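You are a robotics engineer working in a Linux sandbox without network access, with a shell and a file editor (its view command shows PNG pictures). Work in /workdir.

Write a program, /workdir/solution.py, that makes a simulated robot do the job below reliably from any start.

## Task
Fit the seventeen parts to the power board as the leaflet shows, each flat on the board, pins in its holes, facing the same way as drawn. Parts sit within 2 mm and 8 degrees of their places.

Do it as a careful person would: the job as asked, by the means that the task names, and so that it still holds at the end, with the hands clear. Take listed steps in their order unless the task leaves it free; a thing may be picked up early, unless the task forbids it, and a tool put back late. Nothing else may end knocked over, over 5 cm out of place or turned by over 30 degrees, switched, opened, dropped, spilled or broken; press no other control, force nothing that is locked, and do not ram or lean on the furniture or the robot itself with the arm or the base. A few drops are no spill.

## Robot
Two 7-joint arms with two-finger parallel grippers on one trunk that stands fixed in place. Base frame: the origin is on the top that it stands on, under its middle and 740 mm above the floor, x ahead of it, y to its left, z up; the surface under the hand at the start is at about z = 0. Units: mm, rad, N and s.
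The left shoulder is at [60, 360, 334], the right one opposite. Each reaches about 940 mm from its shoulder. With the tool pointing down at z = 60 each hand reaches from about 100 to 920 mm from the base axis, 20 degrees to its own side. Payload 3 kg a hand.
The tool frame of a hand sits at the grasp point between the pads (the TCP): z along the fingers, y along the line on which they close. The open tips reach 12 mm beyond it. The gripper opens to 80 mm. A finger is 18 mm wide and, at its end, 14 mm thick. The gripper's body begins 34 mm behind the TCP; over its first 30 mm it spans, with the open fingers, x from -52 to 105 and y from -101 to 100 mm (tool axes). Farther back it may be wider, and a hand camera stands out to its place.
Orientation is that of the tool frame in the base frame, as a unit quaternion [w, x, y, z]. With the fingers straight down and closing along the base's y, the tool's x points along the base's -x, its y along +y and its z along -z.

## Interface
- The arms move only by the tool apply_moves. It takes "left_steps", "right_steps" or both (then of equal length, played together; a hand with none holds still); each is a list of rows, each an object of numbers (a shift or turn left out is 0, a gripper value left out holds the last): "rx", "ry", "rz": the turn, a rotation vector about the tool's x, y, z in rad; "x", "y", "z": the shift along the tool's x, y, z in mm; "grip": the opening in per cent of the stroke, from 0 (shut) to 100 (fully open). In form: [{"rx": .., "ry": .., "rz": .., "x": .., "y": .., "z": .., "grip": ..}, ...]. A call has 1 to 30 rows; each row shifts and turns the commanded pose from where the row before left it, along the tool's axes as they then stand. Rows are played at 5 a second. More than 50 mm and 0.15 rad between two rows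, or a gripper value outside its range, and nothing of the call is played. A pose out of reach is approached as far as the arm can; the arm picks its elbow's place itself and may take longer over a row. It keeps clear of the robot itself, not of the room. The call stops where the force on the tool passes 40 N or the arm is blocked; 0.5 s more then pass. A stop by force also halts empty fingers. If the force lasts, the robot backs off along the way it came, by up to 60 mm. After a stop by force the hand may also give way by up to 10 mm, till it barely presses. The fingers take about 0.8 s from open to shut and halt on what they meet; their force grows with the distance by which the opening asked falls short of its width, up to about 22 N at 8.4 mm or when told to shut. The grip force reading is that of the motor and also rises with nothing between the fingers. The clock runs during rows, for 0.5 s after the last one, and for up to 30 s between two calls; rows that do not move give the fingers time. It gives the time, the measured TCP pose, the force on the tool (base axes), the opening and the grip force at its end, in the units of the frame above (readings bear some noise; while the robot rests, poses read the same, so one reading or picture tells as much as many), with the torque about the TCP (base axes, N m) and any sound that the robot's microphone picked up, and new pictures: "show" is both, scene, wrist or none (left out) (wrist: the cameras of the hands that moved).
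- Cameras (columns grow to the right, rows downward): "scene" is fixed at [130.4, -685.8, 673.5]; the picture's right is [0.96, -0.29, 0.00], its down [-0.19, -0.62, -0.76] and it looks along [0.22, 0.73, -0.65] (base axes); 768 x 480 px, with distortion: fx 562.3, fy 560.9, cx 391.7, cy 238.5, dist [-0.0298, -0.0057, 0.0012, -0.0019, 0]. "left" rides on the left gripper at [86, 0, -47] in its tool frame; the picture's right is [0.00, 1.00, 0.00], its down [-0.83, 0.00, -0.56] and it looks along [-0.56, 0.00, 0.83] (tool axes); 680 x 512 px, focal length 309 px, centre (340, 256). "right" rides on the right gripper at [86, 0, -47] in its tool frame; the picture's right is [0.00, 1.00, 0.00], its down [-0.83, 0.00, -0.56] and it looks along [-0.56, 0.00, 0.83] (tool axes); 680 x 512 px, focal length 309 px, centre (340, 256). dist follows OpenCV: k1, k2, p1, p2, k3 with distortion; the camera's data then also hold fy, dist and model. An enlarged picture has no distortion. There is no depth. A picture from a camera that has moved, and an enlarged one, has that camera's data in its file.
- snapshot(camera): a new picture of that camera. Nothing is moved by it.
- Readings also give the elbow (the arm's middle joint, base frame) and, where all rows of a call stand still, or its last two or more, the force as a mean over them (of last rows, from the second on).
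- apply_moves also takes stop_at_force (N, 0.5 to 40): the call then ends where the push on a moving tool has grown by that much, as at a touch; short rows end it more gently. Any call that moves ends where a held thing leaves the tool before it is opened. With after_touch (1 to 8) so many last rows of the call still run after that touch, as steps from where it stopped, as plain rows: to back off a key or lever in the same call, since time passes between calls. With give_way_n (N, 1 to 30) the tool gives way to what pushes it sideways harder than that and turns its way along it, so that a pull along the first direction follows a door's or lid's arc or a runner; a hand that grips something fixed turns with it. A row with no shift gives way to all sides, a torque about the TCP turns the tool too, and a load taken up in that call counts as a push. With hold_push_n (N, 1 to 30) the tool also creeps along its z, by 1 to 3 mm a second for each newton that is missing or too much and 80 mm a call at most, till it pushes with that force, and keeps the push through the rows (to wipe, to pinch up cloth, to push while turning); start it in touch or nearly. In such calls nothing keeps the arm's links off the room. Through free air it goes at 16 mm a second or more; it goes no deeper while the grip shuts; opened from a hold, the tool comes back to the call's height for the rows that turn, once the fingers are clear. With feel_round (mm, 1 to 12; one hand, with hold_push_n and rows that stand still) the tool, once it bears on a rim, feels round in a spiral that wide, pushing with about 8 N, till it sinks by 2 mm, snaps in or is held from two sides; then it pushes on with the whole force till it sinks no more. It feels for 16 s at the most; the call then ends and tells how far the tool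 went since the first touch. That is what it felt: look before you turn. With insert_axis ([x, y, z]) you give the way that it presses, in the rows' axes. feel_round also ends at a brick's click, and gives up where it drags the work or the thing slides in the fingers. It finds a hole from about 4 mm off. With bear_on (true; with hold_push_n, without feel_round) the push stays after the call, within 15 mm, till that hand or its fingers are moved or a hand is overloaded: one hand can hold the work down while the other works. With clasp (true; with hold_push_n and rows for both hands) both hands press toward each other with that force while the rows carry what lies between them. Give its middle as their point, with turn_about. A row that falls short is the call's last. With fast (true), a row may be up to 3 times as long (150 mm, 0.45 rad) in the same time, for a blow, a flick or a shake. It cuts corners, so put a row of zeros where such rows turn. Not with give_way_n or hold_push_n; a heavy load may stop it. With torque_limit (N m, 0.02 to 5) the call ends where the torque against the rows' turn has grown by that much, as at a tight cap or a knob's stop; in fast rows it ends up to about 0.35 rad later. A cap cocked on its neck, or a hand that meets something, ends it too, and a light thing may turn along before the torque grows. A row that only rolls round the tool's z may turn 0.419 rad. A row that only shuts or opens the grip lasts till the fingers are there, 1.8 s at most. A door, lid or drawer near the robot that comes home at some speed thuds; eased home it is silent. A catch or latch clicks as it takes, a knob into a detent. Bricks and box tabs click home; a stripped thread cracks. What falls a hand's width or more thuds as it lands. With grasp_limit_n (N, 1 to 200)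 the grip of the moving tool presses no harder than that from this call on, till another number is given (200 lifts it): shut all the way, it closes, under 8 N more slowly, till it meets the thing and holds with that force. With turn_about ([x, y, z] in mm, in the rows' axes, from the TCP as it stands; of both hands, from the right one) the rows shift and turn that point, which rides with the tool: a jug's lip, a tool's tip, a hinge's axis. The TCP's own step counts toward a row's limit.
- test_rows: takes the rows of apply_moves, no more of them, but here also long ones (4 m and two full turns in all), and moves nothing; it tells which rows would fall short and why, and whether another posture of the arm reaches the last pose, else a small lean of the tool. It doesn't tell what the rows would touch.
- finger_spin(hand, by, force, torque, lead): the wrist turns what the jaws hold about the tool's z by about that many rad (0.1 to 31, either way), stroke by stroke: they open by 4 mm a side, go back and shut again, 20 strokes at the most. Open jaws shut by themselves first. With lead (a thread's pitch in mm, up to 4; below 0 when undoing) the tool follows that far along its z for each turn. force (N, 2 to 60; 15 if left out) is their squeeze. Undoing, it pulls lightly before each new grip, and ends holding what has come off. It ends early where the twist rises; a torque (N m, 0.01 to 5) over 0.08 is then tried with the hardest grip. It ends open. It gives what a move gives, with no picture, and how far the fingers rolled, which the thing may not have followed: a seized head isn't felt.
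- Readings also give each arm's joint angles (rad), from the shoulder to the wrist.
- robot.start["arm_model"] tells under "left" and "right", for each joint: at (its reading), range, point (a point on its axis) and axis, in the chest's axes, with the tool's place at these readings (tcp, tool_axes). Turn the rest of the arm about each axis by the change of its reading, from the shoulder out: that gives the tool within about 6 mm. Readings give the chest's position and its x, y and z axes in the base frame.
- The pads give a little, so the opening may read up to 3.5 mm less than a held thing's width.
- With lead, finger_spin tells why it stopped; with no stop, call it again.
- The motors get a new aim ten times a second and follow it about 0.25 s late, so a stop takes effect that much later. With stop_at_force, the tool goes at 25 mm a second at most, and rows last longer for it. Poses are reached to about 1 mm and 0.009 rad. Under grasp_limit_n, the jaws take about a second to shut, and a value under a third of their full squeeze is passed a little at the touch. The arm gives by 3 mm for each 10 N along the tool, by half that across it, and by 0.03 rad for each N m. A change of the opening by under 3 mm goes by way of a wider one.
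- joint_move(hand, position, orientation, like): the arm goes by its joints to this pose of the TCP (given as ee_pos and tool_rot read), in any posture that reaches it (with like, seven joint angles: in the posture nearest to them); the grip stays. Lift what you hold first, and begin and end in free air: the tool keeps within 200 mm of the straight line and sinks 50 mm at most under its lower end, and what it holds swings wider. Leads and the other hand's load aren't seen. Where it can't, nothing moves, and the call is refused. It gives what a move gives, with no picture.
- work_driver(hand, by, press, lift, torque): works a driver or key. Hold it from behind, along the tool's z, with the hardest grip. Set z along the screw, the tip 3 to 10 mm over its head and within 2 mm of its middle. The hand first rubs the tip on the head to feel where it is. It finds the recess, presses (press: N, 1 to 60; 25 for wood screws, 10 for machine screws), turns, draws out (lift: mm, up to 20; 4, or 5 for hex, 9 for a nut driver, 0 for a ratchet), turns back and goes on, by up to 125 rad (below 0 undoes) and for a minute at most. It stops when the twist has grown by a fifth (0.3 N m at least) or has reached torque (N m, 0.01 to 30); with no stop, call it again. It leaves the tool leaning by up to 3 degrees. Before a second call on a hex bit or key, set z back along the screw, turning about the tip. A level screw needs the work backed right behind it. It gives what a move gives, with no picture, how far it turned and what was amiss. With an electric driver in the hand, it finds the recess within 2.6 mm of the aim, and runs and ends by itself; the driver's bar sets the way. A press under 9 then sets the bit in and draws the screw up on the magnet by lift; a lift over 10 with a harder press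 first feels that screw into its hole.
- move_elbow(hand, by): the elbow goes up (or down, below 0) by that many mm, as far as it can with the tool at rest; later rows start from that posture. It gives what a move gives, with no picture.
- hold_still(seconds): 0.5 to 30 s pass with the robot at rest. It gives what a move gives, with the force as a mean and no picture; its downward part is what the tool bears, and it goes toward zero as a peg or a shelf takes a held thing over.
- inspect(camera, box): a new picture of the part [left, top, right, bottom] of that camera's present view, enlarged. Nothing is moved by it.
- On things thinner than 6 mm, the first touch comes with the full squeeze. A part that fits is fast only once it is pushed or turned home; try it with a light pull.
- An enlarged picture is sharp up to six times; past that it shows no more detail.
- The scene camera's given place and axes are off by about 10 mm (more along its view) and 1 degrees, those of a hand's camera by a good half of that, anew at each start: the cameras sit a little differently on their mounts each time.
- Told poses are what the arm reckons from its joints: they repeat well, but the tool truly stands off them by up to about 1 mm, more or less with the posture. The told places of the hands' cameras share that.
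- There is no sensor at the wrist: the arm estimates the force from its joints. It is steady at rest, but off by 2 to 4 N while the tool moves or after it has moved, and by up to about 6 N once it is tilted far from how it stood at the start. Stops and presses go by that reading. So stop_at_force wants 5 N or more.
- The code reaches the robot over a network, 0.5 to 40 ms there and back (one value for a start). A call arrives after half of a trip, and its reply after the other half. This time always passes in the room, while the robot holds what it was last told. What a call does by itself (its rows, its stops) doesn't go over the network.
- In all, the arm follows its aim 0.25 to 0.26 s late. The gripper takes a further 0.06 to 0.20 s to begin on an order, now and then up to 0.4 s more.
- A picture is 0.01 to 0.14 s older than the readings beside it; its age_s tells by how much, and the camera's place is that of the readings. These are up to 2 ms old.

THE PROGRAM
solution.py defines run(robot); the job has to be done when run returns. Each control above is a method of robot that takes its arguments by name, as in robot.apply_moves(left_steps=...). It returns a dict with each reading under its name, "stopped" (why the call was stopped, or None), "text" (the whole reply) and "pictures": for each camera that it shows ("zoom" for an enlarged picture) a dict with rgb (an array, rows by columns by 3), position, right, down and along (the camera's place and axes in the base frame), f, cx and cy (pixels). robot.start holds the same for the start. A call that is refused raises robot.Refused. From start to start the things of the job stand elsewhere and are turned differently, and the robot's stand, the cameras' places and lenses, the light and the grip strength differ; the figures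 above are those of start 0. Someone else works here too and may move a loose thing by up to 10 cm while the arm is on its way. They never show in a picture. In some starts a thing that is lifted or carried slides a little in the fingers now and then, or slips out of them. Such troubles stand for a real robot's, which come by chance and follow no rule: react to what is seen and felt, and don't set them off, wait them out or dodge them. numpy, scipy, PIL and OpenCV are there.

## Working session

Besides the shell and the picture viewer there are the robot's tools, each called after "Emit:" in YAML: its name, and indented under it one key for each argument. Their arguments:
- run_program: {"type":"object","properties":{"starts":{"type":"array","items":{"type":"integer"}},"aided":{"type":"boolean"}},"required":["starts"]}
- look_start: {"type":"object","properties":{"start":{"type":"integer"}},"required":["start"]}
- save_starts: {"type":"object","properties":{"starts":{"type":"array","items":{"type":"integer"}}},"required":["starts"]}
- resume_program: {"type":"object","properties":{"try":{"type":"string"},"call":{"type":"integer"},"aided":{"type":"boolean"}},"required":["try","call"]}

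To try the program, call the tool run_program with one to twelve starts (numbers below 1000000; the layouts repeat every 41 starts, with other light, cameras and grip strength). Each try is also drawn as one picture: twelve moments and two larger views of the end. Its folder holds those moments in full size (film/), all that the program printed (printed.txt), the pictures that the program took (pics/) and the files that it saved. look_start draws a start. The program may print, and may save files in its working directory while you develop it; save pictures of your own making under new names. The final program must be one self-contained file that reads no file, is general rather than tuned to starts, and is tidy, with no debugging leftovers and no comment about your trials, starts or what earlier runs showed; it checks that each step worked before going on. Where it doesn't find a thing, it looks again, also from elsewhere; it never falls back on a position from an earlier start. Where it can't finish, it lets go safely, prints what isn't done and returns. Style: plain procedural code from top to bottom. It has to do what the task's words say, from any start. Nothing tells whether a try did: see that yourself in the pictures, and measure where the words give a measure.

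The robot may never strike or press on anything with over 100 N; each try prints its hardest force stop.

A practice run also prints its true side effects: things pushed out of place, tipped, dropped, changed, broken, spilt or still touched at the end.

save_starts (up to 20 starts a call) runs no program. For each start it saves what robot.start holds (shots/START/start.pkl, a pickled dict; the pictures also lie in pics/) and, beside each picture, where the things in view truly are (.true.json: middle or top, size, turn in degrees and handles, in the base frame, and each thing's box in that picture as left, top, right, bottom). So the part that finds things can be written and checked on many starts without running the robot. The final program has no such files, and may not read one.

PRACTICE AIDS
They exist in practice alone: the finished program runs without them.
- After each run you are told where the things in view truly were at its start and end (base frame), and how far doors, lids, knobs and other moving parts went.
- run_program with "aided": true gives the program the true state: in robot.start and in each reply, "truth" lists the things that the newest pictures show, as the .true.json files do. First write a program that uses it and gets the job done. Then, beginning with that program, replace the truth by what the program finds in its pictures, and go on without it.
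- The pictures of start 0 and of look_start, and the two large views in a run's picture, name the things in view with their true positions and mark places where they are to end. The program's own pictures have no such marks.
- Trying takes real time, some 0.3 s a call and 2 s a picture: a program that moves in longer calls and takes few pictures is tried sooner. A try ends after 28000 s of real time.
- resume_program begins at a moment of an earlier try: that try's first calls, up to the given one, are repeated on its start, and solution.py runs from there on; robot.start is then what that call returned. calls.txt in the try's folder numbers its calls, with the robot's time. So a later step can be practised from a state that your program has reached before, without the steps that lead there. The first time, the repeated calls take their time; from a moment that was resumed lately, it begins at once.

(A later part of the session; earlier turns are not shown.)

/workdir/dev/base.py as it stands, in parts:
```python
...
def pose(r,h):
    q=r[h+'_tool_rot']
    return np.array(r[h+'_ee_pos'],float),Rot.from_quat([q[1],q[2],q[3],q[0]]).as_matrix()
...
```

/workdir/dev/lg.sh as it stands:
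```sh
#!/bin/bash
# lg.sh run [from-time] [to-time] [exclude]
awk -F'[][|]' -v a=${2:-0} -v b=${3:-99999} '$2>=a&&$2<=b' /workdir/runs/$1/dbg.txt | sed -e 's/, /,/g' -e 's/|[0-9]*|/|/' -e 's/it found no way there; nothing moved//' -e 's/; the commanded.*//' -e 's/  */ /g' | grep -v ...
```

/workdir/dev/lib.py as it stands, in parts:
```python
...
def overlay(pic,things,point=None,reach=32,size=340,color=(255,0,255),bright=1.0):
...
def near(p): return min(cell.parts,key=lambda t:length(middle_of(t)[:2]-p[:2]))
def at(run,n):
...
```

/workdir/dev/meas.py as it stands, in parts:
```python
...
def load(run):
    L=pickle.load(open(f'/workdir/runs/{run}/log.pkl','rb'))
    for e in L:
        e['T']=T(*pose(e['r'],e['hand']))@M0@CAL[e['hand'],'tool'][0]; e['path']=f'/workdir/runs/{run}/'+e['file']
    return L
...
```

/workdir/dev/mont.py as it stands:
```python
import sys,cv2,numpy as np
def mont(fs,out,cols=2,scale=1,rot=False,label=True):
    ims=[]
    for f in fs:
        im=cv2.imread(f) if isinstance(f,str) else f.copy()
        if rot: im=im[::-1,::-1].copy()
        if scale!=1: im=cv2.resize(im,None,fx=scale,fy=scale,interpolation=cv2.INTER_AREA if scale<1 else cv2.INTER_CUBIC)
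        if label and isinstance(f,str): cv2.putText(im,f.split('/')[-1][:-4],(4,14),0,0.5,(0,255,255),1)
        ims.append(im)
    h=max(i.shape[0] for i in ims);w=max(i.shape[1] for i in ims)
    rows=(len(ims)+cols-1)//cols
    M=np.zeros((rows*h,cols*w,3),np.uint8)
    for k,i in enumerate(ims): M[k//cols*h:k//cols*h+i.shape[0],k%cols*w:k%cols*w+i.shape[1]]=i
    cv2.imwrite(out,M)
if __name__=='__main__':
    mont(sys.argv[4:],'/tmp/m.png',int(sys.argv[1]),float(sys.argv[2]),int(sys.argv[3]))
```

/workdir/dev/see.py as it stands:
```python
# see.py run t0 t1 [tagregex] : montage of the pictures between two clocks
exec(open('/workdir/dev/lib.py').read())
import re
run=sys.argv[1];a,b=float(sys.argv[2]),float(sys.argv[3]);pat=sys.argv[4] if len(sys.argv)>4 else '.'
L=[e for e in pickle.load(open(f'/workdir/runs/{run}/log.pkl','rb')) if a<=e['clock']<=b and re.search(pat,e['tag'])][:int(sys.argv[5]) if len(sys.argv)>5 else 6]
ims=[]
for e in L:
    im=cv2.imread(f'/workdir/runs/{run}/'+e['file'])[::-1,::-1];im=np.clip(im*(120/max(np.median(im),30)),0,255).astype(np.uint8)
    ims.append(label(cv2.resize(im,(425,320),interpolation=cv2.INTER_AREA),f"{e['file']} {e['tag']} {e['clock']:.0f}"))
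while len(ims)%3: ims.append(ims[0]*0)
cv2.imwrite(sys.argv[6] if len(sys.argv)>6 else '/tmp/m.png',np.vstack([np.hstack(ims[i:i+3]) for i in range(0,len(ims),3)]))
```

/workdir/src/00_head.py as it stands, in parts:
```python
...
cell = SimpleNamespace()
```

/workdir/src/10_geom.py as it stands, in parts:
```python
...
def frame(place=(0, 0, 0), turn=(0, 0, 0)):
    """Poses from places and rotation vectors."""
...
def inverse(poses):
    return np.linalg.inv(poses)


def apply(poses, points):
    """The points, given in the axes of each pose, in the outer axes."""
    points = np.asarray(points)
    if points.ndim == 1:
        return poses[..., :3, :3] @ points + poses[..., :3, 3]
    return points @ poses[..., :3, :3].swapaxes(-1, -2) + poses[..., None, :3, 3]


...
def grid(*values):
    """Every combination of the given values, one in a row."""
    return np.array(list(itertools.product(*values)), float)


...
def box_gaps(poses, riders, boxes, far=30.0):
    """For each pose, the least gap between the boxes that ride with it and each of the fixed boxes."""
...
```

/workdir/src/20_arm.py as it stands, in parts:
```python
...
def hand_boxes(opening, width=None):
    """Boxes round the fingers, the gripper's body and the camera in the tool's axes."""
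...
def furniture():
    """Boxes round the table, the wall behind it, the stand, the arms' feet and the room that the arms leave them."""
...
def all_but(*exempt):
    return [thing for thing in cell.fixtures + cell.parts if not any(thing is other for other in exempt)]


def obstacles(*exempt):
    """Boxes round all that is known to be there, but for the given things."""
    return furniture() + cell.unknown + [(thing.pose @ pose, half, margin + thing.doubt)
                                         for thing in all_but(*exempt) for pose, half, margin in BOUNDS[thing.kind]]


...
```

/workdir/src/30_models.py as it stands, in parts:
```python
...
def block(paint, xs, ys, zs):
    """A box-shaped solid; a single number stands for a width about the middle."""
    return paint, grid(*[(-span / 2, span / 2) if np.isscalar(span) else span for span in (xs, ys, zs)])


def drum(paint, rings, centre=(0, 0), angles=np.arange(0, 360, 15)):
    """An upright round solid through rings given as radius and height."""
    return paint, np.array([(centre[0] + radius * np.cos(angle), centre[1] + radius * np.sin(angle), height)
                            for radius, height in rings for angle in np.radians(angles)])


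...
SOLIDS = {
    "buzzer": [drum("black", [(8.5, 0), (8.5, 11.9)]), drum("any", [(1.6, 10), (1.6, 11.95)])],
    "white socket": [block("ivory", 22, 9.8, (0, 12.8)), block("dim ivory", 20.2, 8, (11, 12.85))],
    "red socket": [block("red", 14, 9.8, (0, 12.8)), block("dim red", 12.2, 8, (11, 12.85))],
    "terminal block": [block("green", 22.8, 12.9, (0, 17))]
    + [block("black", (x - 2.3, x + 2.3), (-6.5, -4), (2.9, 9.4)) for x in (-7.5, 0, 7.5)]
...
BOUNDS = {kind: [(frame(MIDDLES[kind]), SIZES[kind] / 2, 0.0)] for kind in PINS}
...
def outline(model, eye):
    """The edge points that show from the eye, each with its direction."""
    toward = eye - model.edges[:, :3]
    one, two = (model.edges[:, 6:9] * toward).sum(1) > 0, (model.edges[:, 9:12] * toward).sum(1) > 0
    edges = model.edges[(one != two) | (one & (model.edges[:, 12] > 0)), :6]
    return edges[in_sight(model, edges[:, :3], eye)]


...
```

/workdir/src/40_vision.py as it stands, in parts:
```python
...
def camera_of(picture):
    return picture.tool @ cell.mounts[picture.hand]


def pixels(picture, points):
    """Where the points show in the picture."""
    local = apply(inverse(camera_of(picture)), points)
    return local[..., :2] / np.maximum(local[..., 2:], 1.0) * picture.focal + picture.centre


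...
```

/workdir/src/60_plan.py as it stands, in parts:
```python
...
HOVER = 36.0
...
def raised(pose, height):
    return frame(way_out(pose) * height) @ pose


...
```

```bash
cd /workdir; python3 dev/see.py 026_start16 181 216 . 6 /tmp/m1.png; python3 dev/see.py 026_start16 410 447 'exam|meas' 6 /tmp/m2.png; python3 -c "
import cv2,numpy as np
cv2.imwrite('/tmp/m.png',np.vstack([cv2.imread('/tmp/m1.png'),cv2.imread('/tmp/m2.png')]))"; for r in runs/02[26]*; do grep -A14 -m1 "move.*buzzer" $r/dbg.txt | grep -E "pick_up|measure_hold" | head -3 | cut -c1-130; done
```

```text
[162|40|46] pick_up True #112 BOARD c4.6 w17/17 t-22,2>-23 l0 q[0.53] w15.9
[162|41|47] measure_hold [] [-0.6, 0.2, -0.6, -5.9, 0.8, -13.8] ERR[-0.6, 1.4, -0.5]t-2y-8
[166|41|49] measure_hold [] [0.4, 0.0, 3.5, -2.4, 0.2, -5.5] ERR[-1.0, -0.2, -0.8]t-1y-1
[159|57|41] pick_up False #108 BOARD c10.0 w17/17 t-22,1>-23 l0 q[] w30.9
[184|58|45] pick_up True #117 BOARD c10.0 w17/17 t-22,0>-23 l0 q[0.58] w15.8
[184|58|46] measure_hold [] [-0.2, -0.0, -0.0, -24.5, 0.2, -58.0] ERR[-0.7, -0.4, -0.9]t-0y-3
[138|42|37] pick_up True #86 BOARD c4.6 w17/17 t-22,-1>-23 l0 q[0.61] w15.5
[138|42|38] measure_hold [] [-0.1, -0.0, -0.3, -5.6, -0.9, -13.9] ERR[-0.6, -0.3, -0.2]t-1y3
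[144|42|40] measure_hold [] [0.1, 0.1, -0.0, 0.0, -0.4, -0.0] ERR[-0.9, -0.9, 0.6]t-1y3
[183|42|42] pick_up True #114 BOARD c9.3 w17/17 t-33,-0>-34 l0 q[0.64] w15.3
[183|42|43] measure_hold [] [-0.8, -0.0, 0.3, -36.9, 0.5, -54.7] ERR[-0.2, 0.3, -0.6]t2y-1
[190|42|45] measure_hold [] [-0.1, -0.1, 0.1, 1.7, 0.1, 2.5] ERR[-0.8, 0.2, -0.5]t-1y-4
[196|64|41] pick_up True #116 BOARD c5.9 w17/17 t-23,-1>-23 l0 q[0.41] w15.6
[196|64|42] measure_hold [] [-0.4, 0.2, -0.5, 28.0, 0.4, 66.3] ERR[-0.5, -0.1, 0.3]t1y-2
[200|64|44] measure_hold [] [0.0, -0.0, 0.0, -2.4, 0.2, -5.5] ERR[-0.3, -0.5, -0.7]t0y4
[240|86|49] pick_up True #143 BOARD c8.0 w17/17 t-22,-1>-23 l0 q[0.38] w15.7
[240|87|50] measure_hold [] [-0.4, 0.0, -0.4, 10.3, 0.4, 25.0] ERR[0.7, 0.7, -0.4]t1y-1
[244|87|52] measure_hold [] [-0.1, -0.1, 0.0, -0.0, -0.1, 0.0] ERR[0.4, 0.5, 0.0]t-1y-1
[184|32|36] pick_up True #126 BOARD c6.0 w17/17 t-22,-0>-23 l0 q[0.35] w15.6
[184|33|37] measure_hold [] [-0.5, 0.1, 0.2, -2.4, 2.3, -5.5] ERR[-1.3, 0.1, -0.7]t2y-1
[188|33|39] measure_hold [] [-0.1, 0.0, 0.2, 0.0, 1.2, -0.0] ERR[-0.8, -0.8, -0.8]t-2y-1
[189|43|38] pick_up True #128 BOARD c5.7 w17/17 t-22,-1>-23 l0 q[0.52] w16.0
[189|43|39] measure_hold [] [-0.6, -0.3, -0.8, -26.7, 0.4, -63.6] ERR[0.2, 0.1, 0.8]t1y-82
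[194|43|41] measure_hold [] [-0.1, 0.0, 0.1, -33.8, -0.1, -80.2] ERR[-0.5, 0.6, 0.2]t-0y5
[178|34|37] pick_up True #124 BOARD c4.4 w17/17 t-23,0>-23 l0 q[0.51] w15.8
[178|34|38] measure_hold [] [-0.1, 0.1, 0.0, 1.1, 0.1, 2.8] ERR[0.1, -0.4, -0.5]t-2y-4
[183|35|40] measure_hold [] [-0.0, -0.1, 0.1, -0.0, -0.1, 0.0] ERR[0.4, -0.9, -0.5]t-2y-4
[199|38|42] pick_up True #140 BOARD c12.4 w17/17 t-29,0>51 l-9 q[0.44] w15.3
[199|38|43] measure_hold [] [0.0, -0.1, 0.6, 65.1, -0.3, -37.2] ERR[-0.2, -0.6, -0.8]t-1y-0
[191|71|36] pick_up True #126 BOARD c5.4 w17/17 t-23,1>-23 l0 q[0.55] w15.7
[191|71|37] measure_hold [] [-0.2, -0.1, -0.1, -22.2, 1.0, -52.5] ERR[-0.5, 0.1, -0.7]t1y5
[199|71|39] measure_hold [] [-0.1, 0.0, 0.3, 2.4, 0.3, 5.5] ERR[-0.1, -0.8, -0.6]t0y-1
```

View /tmp/m.png

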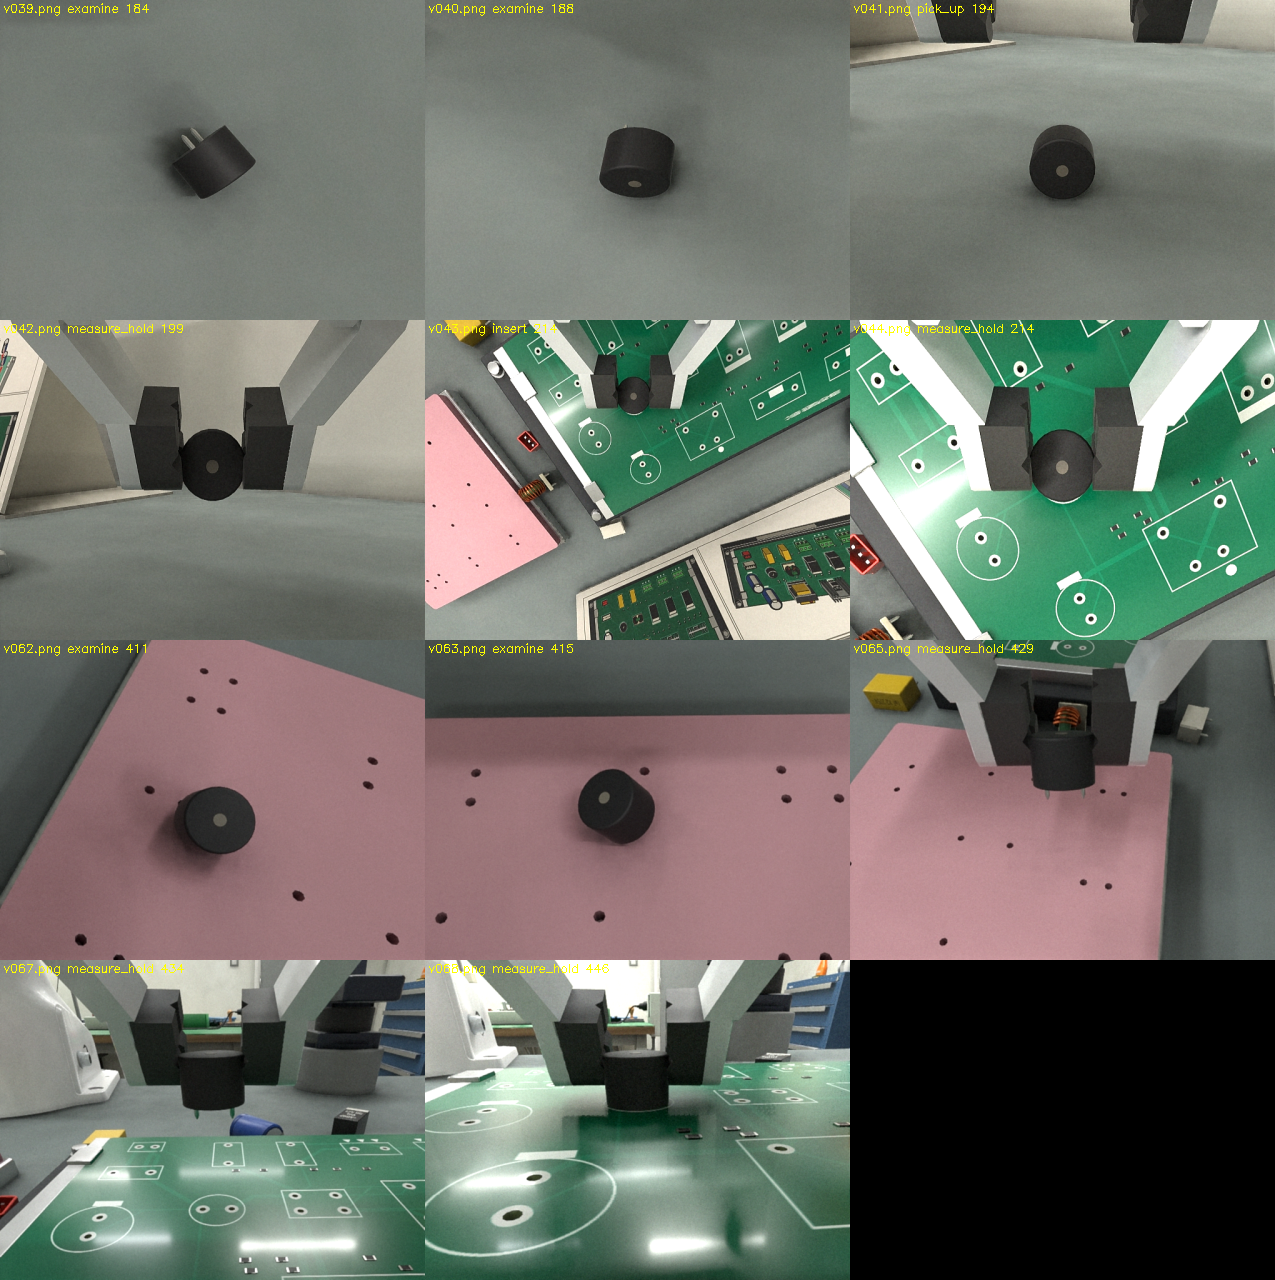

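```bash
cd /workdir; cat dev/fails.py; python3 dev/fails.py 026
```

```text
exec(open('/workdir/dev/lib.py').read())
import re
ims=[]
for f in sorted(glob.glob(f'runs/{sys.argv[1]}*/dbg.txt')):
    run=f.split('/')[1];L=pickle.load(open(f'runs/{run}/log.pkl','rb'))
    for m in re.finditer(r'\[(\d+)\|\d+\|(\d+)\] pick_up False.*q\[(-?[\d.]+)',open(f).read()):
        n=max(i for i in range(int(m[2])) if L[i]['tag']=='pick_up' and L[i]['point'] is not None)
        p=at(run,n);t=near(p.e['point']);ims.append(label(overlay(p,[t],middle_of(t),40,250,(255,255,0),1.3),f'{run[4:]} {m[1]} q{m[3]}'))
while len(ims)%5: ims.append(ims[0]*0)
cv2.imwrite('/tmp/m.png',np.vstack([np.hstack(ims[i:i+5]) for i in range(0,len(ims),5)]))
```

View /tmp/m.png

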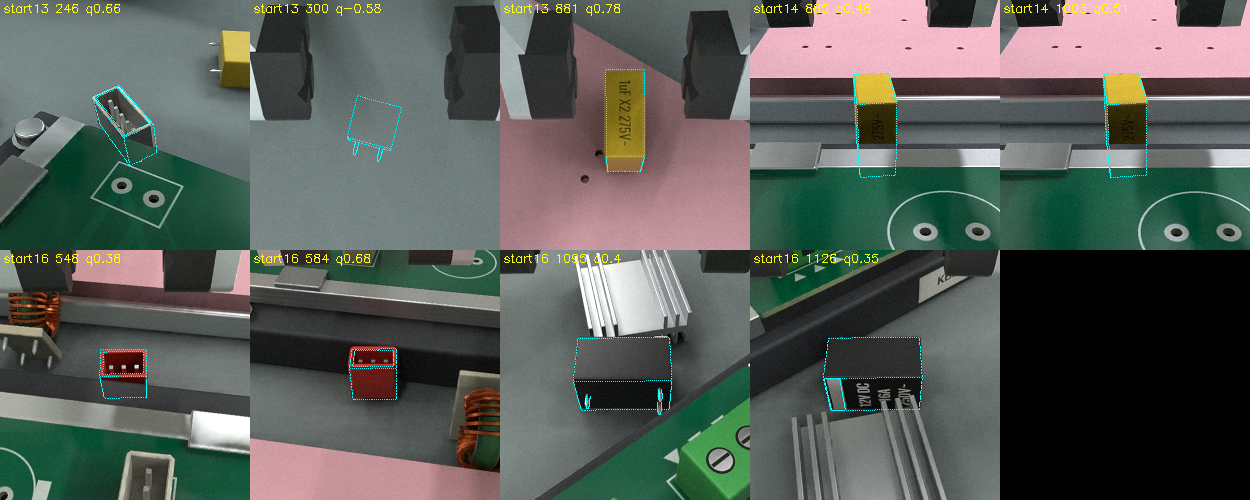

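```bash
cd /workdir; dev/lg.sh 026_start13 204 250 "CREEP|measure"; dev/lg.sh 026_start13 834 885 "CREEP|measure" 260; dev/lg.sh 026_start14 846 930 "CREEP|measure" | grep -E "move|pick"; dev/lg.sh 026_start16 1057 1160 "CREEP|measure"; cat > dev/stops.py <<'E'
# stops.py run time short : what was nearest to the hand when the pick stopped that short
exec(open('/workdir/dev/lib.py').read())
N=['pad+','slant+','root+','pad-','slant-','root-','body1','body2','box','stalk','back']
for a in sys.argv[1:]:
    run,t,short=a.split(',');L=pickle.load(open(f'runs/{run}/log.pkl','rb'))
    n=max(i for i,e in enumerate(L) if e['tag']=='pick_up' and e['point'] is not None and e['clock']<=float(t))
    p=at(run,n);part=near(p.e['point']);T=raised(p.tool,-HOVER+float(short))
    names=[f'furn{i}' for i in range(len(furniture()))]+['unk']*len(cell.unknown)+[f'{t.kind[:6]}{i}' for t in all_but(None) for i in range(len(BOUNDS[t.kind]))]
    B=obstacles();out=[]
    for nm,r in zip(N,hand_boxes(p.opening)):
        g=box_gaps(T[None],[r],B)[0];out+=[(round(float(x),1),nm,names[i]) for i,x in enumerate(g) if x<7]
    print(a,T[:3,3],'open',p.opening,'board',apply(inverse(cell.fixtures[0].pose),T[:3,3]),[f'{x} {u}/{v}' for x,u,v in sorted(out)[:7]])
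E
python3 dev/stops.py 026_start14,875,4.3 026_start14,992,4.3 026_start16,538,3.3 026_start16,572,4
```

```text
[204|43] is_seated True [0.78,0.77] ERR[-0.6,1.0,0.1]t0y3
[204|43] fill ==== True ('buzzer',58,0)
[204|43] -- move 151 white [226,-246,11]t11y-124
[218|45] examine True l white [226,-247,12]t7y57 q0.63 l50 moved [1.0,4.0] ERR[-0.4,0.7,0.4]t0y-0
[232|46] touch_down [-0.3 -0.9 3.6] F[2.4,1.1,-1.3] stop
[232|46] touch_down [-0.1 -0.7 3.5] F[2.3,0.6,-1.0] stop
[246|48] look_again [ 226. -247. 12.] 17 new ['white [225,-247,11]t13y-124']
[246|48] pick_up False #160 BOARD c15.2 w10/21 t-11,-0>-11 l0 q[0.66] w34.6
[246|48] -- move 177 white [225,-247,11]t13y-124
[834|169] is_seated True [0.45,0.46] ERR[-0.2,-0.6,-0.2]t0y-0
[834|169] fill ==== True ('choke',22,-3)
[834|169] -- move 702 film c[305,-436,30]t1y28
[851|174] examine True r film c[305,-437,30]t1y-151 q0.80 l9 moved [1.0,2.0] ERR[-0.8,0.2,0.5]t1y-0
[856|176] holes_seen 16
[860|176] pried lift 10.1 a31
[866|176] SHORT 726 right [4.65,0.01] [ 316.2 -438.3 35.8] [-0.81,0.38,0.46,2.57,-0.24,1.02,0.8] []
[867|176] SHORT 727 right [4.72,0.01] [ 318. -439.9 51.8] [-0.81,0.35,0.47,2.58,-0.22,1.04,0.78] []
[869|177] holes_seen 2
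[871|177] touch_down [ 0.6 -0.1 3.7] F[-1.0,-3.3,3.3] stop
[871|177] lift_out FAILED
[876|178] find_pad r -386 [-3.3,-3.9,0.0,0.0,0.0,7.9]
[881|180] look_again [ 305. -437. 30.] 17 new ['film c[290,-445,24]t93y-156']
[881|180] pick_up False #717 BOARD c9.1 w11/11 t34,1>31 l-3 q[0.78] w25.5
[881|180] -- move 741 film c[290,-445,24]t93y-156
[846|168] -- move 718 film c[340,-137,13]t90y6
[865|171] examine True l film c[340,-137,13]t90y-174 q0.68 l19 moved [1.0,1.0] ERR[0.1,0.0,-0.1]t-0y-0
[885|175] pick_up False #730 BOARD c15.8 w11/14 t-22,0>62 l-6 q[0.48] w27.4
[885|175] -- move 748 film c[199,-104,6]t89y80
[899|177] examine True r film c[199,-104,6]t90y119 q0.85 l29 moved [0.0,1.0] ERR[0.1,-0.3,-0.2]t0y53
[911|178] pick_up True #758 lay2 c15.3 w26/26 t23,-0>22 q[0.88] w25.2
[921|179] -- move 779 film c[355,-202,24]t90y-177
[930|182] examine True r film c[355,-203,24]t90y176 q0.79 l20 moved [0.0,0.0] ERR[-0.0,-0.5,-0.1]t-0y-15
[1057|192] is_seated True [0.38,0.2] ERR[0.2,0.7,-0.2]t0y0
[1057|192] fill ==== True ('relay',-54,-3)
[1057|192] -- move 790 relay[214,17,8]t90y-134
[1077|195] examine True l relay[215,17,8]t90y-98 q0.47 l19 moved [1.0,1.0] ERR[0.3,-0.6,0.2]t-0y8
[1084|196] touch_down [-0.1 0.3 4.7] F[-1.4,-1.5,1.0] stop
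[1085|196] touch_down [0.2 0.1 4.7] F[-0.5,-0.6,0.7] stop
[1095|198] look_again [215. 17. 8.] 17 new ['heat s[187,40,7]t90y64','relay[214,17,8]t90y133']
[1095|198] pick_up False #802 lay2 c16.5 w29/29 t4,-0>4 q[0.4] w37.0
[1095|198] -- move 816 relay[214,17,8]t90y133
[1106|200] examine True l relay[215,17,8]t89y-89 q0.52 l22 moved [0.0,2.0] ERR[0.4,-0.4,0.2]t-1y17
[1115|201] touch_down [ 0.4 -0.9 4.8] F[-0.8,-0.5,1.0] stop
[1116|201] touch_down [ 0.1 -0.4 4.8] F[-0.5,0.0,1.3] stop
[1126|203] look_again [215. 17. 8.] 17 new ['heat s[187,40,7]t90y64','relay[215,17,8]t90y25']
[1126|203] pick_up False #822 lay2 c16.4 w29/29 t1,1>0 q[0.35] w35.0
[1126|203] -- move 840 relay[215,17,8]t90y25
[1135|205] examine True l relay[215,17,8]t89y-88 q0.53 l26 moved [0.0,2.0] ERR[0.3,-0.6,0.1]t-1y18
[1147|206] pick_up True #847 lay2 c18.6 w29/29 t19,1>19 q[0.29] w27.9
[1147|207] plan_end lay2 c14.3 w28/28 t20,1>19
[1157|207] touch_down [-0.3 0.6 0.3] F[-1.6,-0.1,-0.3] stop
[1159|207] set_down True relay[335,109,26]t90y-97
[1159|207] -- move 868 relay[335,109,26]t90y-97
026_start14,875,4.3 [ 340.09 -119.7    31.9 ] open 27.4 board [139.61  25.05   8.3 ] ['4.5 stalk/choke0', '5.3 pad+/board0', '5.3 pad-/board0', '5.4 pad+/board6', '5.5 pad-/board6', '5.8 slant+/board6', '5.8 slant-/board6']
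026_start14,992,4.3 [ 340.35 -119.5    32.2 ] open 27.4 board [139.41  25.31   8.6 ] ['5.0 stalk/choke0', '5.4 pad+/board6', '5.4 pad-/board6', '5.5 pad-/board0', '5.6 pad+/board0', '6.0 pad-/film c0', '6.0 slant-/board6']
026_start16,538,3.3 [ 298.41 -224.2    29.2 ] open 20.2 board [144.25 -16.92   5.73] ['2.0 pad+/red so0', '2.4 pad+/choke0', '3.2 pad-/red so0', '4.4 pad+/board1', '4.8 pad+/board6', '5.0 pad+/board0', '5.5 pad-/board0']
026_start16,572,4 [ 299.95 -224.36   29.4 ] open 18.2 board [144.42 -15.39   5.93] ['1.1 pad+/red so0', '1.6 pad-/choke0', '2.1 pad-/red so0', '4.3 pad-/board1', '4.7 pad-/board6', '5.4 pad-/board0', '5.6 pad+/board0']
```

```bash
cd /workdir; python3 dev/stops.py 026_start13,232,3.5 026_start16,1085,4.7 026_start16,1116,4.8 026_start16,1147,0 022_start1,683,5 022_start3,480,5 022_start6,1032,5 022_start6,1134,5; for a in "022_start1 670 686" "022_start3 465 482" "022_start6 1020 1034" "022_start6 1120 1136"; do dev/lg.sh $a | grep touch; done; python3 dev/see.py 026_start14 860 890 . 6
```

```text
026_start13,232,3.5 [ 219.84 -249.78   30.8 ] open 34.6 board [120.28 -94.34   6.04] ['4.1 pad+/board0', '4.7 pad+/board4', '6.6 pad+/white 0']
026_start16,1085,4.7 [212.77  18.79  29.  ] open 37.0 board [ -98.89 -102.14    5.47] ['1.7 pad-/board1', '2.0 pad-/board7', '3.0 pad+/relay0', '4.3 pad-/relay0', '5.1 pad-/board0', '6.5 pad+/heat s0']
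026_start16,1116,4.8 [213.51  17.6   28.8 ] open 35.0 board [ -97.69 -101.41    5.27] ['2.3 pad+/board1', '2.3 pad+/board7', '2.5 pad-/relay0', '2.8 pad+/relay0', '5.0 pad+/board0', '5.8 pad-/heat s0']
026_start16,1147,0 [211.    19.68  24.4 ] open 33.0 board [ -99.77 -103.93    0.87] ['0.5 pad+/board0', '1.3 pad-/relay0', '2.0 pad+/relay0', '2.5 pad+/heat s0', '3.3 slant+/board7', '4.2 pad-/heat s0', '4.5 pad+/board7']
022_start1,683,5 [360.65 230.3   31.51] open 29.5 board [-160.82   95.36    8.59] ['4.5 pad-/board3', '6.4 pad+/relay0', '6.6 pad-/relay0']
022_start3,480,5 [208.41  -3.96  27.6 ] open 30.4 board [ -25.68 -106.65    5.86] ['3.2 pad-/board1', '3.5 pad-/termin0', '3.7 pad+/termin0', '5.4 pad-/board0']
022_start6,1032,5 [ 430.09 -157.56   24.6 ] open 35.8 board [177.62 114.87   0.36] ['5.3 stalk/leafle0', '6.2 pad-/can ca0', '6.3 pad+/can ca0']
022_start6,1134,5 [ 429.4  -157.89   24.8 ] open 35.8 board [177.96 114.18   0.56] ['5.7 stalk/leafle0', '6.3 pad+/can ca0', '6.3 pad-/can ca0']
[683|140] touch_down [ 0.6 -0.7 3.7] F[-0.1,1.0,0.5] stop
[480|104] touch_down [0.2 0.1 6.6] F[-1.0,-1.1,2.0] stop
[1032|209] touch_down [-0.2 -0.9 5.4] F[-1.5,-1.5,2.2] stop
[1134|230] touch_down [-0.5 -1.2 3.9] F[-1.8,-0.8,0.8] stop
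```

View /tmp/m.png

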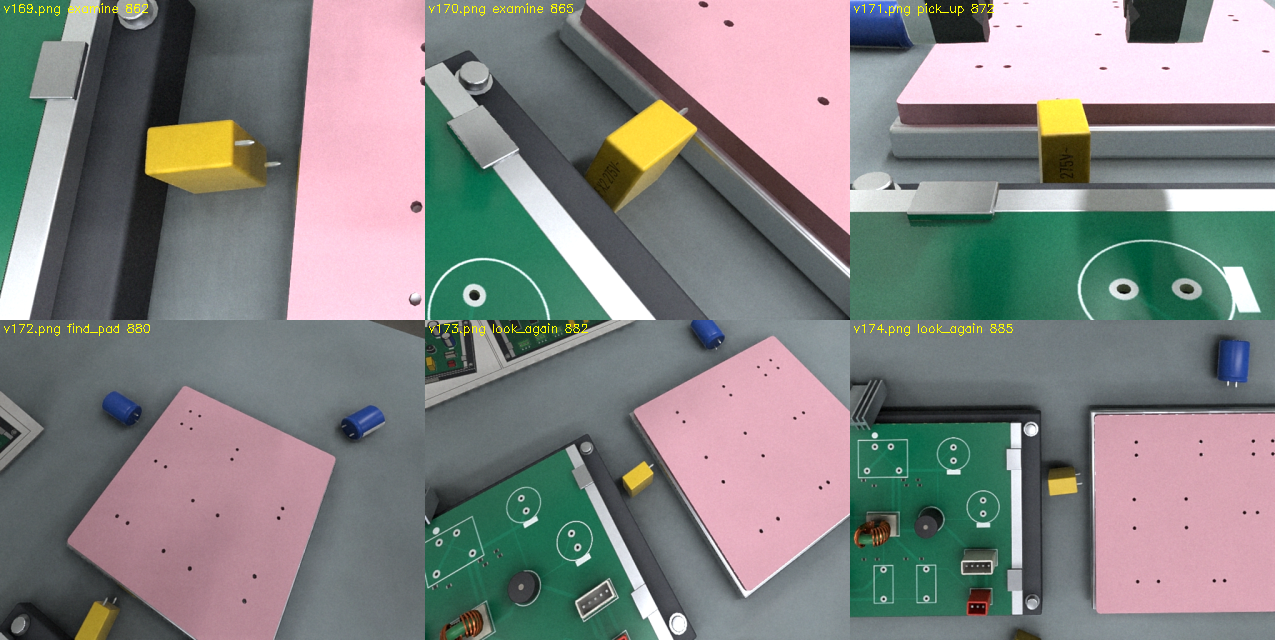

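```bash
cd /workdir; cat > /tmp/a.py <<'E'
exec(open('/workdir/dev/lib.py').read())
SOLIDS['board']=[block("black", 284, 160, (-24, -8)), block("board", 236, 144, (-12, 0))]+[drum('metal',[(5,-8),(5,-3)],c) for c in grid((-133, 133), (-66, 66))]+[block('metal',(s*116,s*126),144,(-8,0)) for s in (1,-1)]
ims=[]
for run,n in (('026_start14',169),('026_start14',170),('026_start16',193),('026_start16',194)):
    p=at(run,n);b=cell.boards[p.hand];m=cell.models['board']
    ims.append(cv2.resize(overlay(p,[SimpleNamespace(kind='board',pose=b.pose@frame((d,0,0))) for d in (0,)],None,color=(0,255,255),bright=1.8),(680,512)))
    e=outline(m,apply(inverse(b.pose),camera_of(p)[:3,3]));uv=pixels(p,apply(b.pose,e[:,:3]))
    for u,v in uv: cv2.circle(ims[-1],(int(679-u),int(511-v)),2,(0,255,255),-1)
cv2.imwrite('/tmp/m.png',np.vstack([np.hstack(ims[:2]),np.hstack(ims[2:])]))
E
python3 /tmp/a.py
```

```text
(no output)
```

View /tmp/m.png

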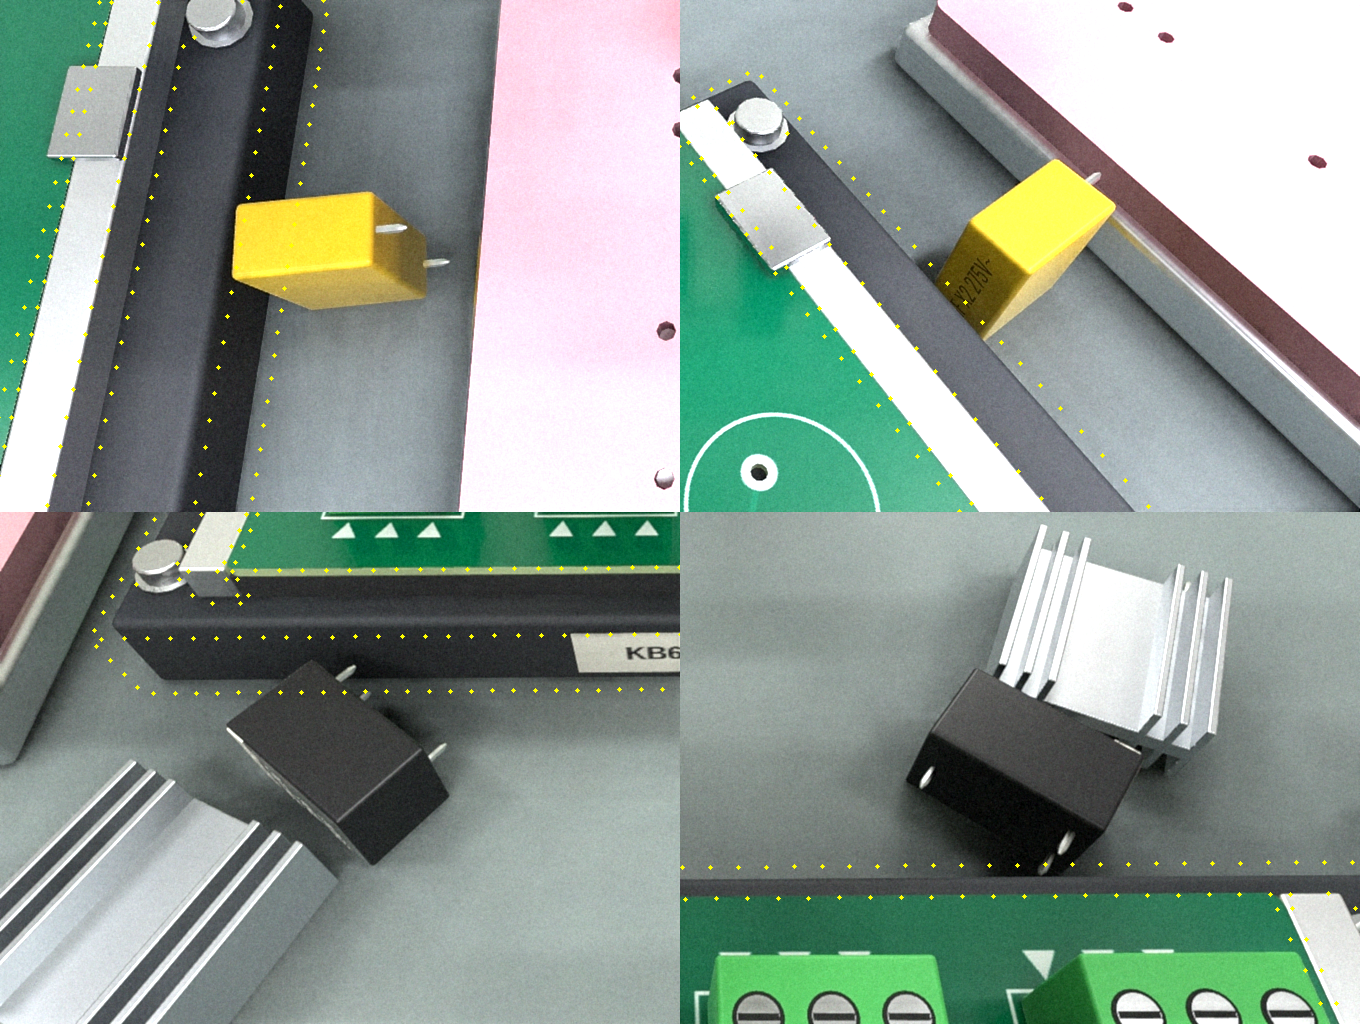

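```bash
cd /workdir; sed -i 's/block("black", 284, 160, (-24, -8))/block("black", 280, 156, (-24, -8))/; s/\[(5,-8),(5,-3)\],c) for c in grid((-133, 133), (-66, 66))/[(4,-8),(4,-2)],c,np.arange(0,360,45)) for c in grid((-132, 132), (-68, 68))/; s/(s\*116,s\*126)/(s*117,s*125)/' /tmp/a.py; python3 /tmp/a.py
```

```text
(no output)
```

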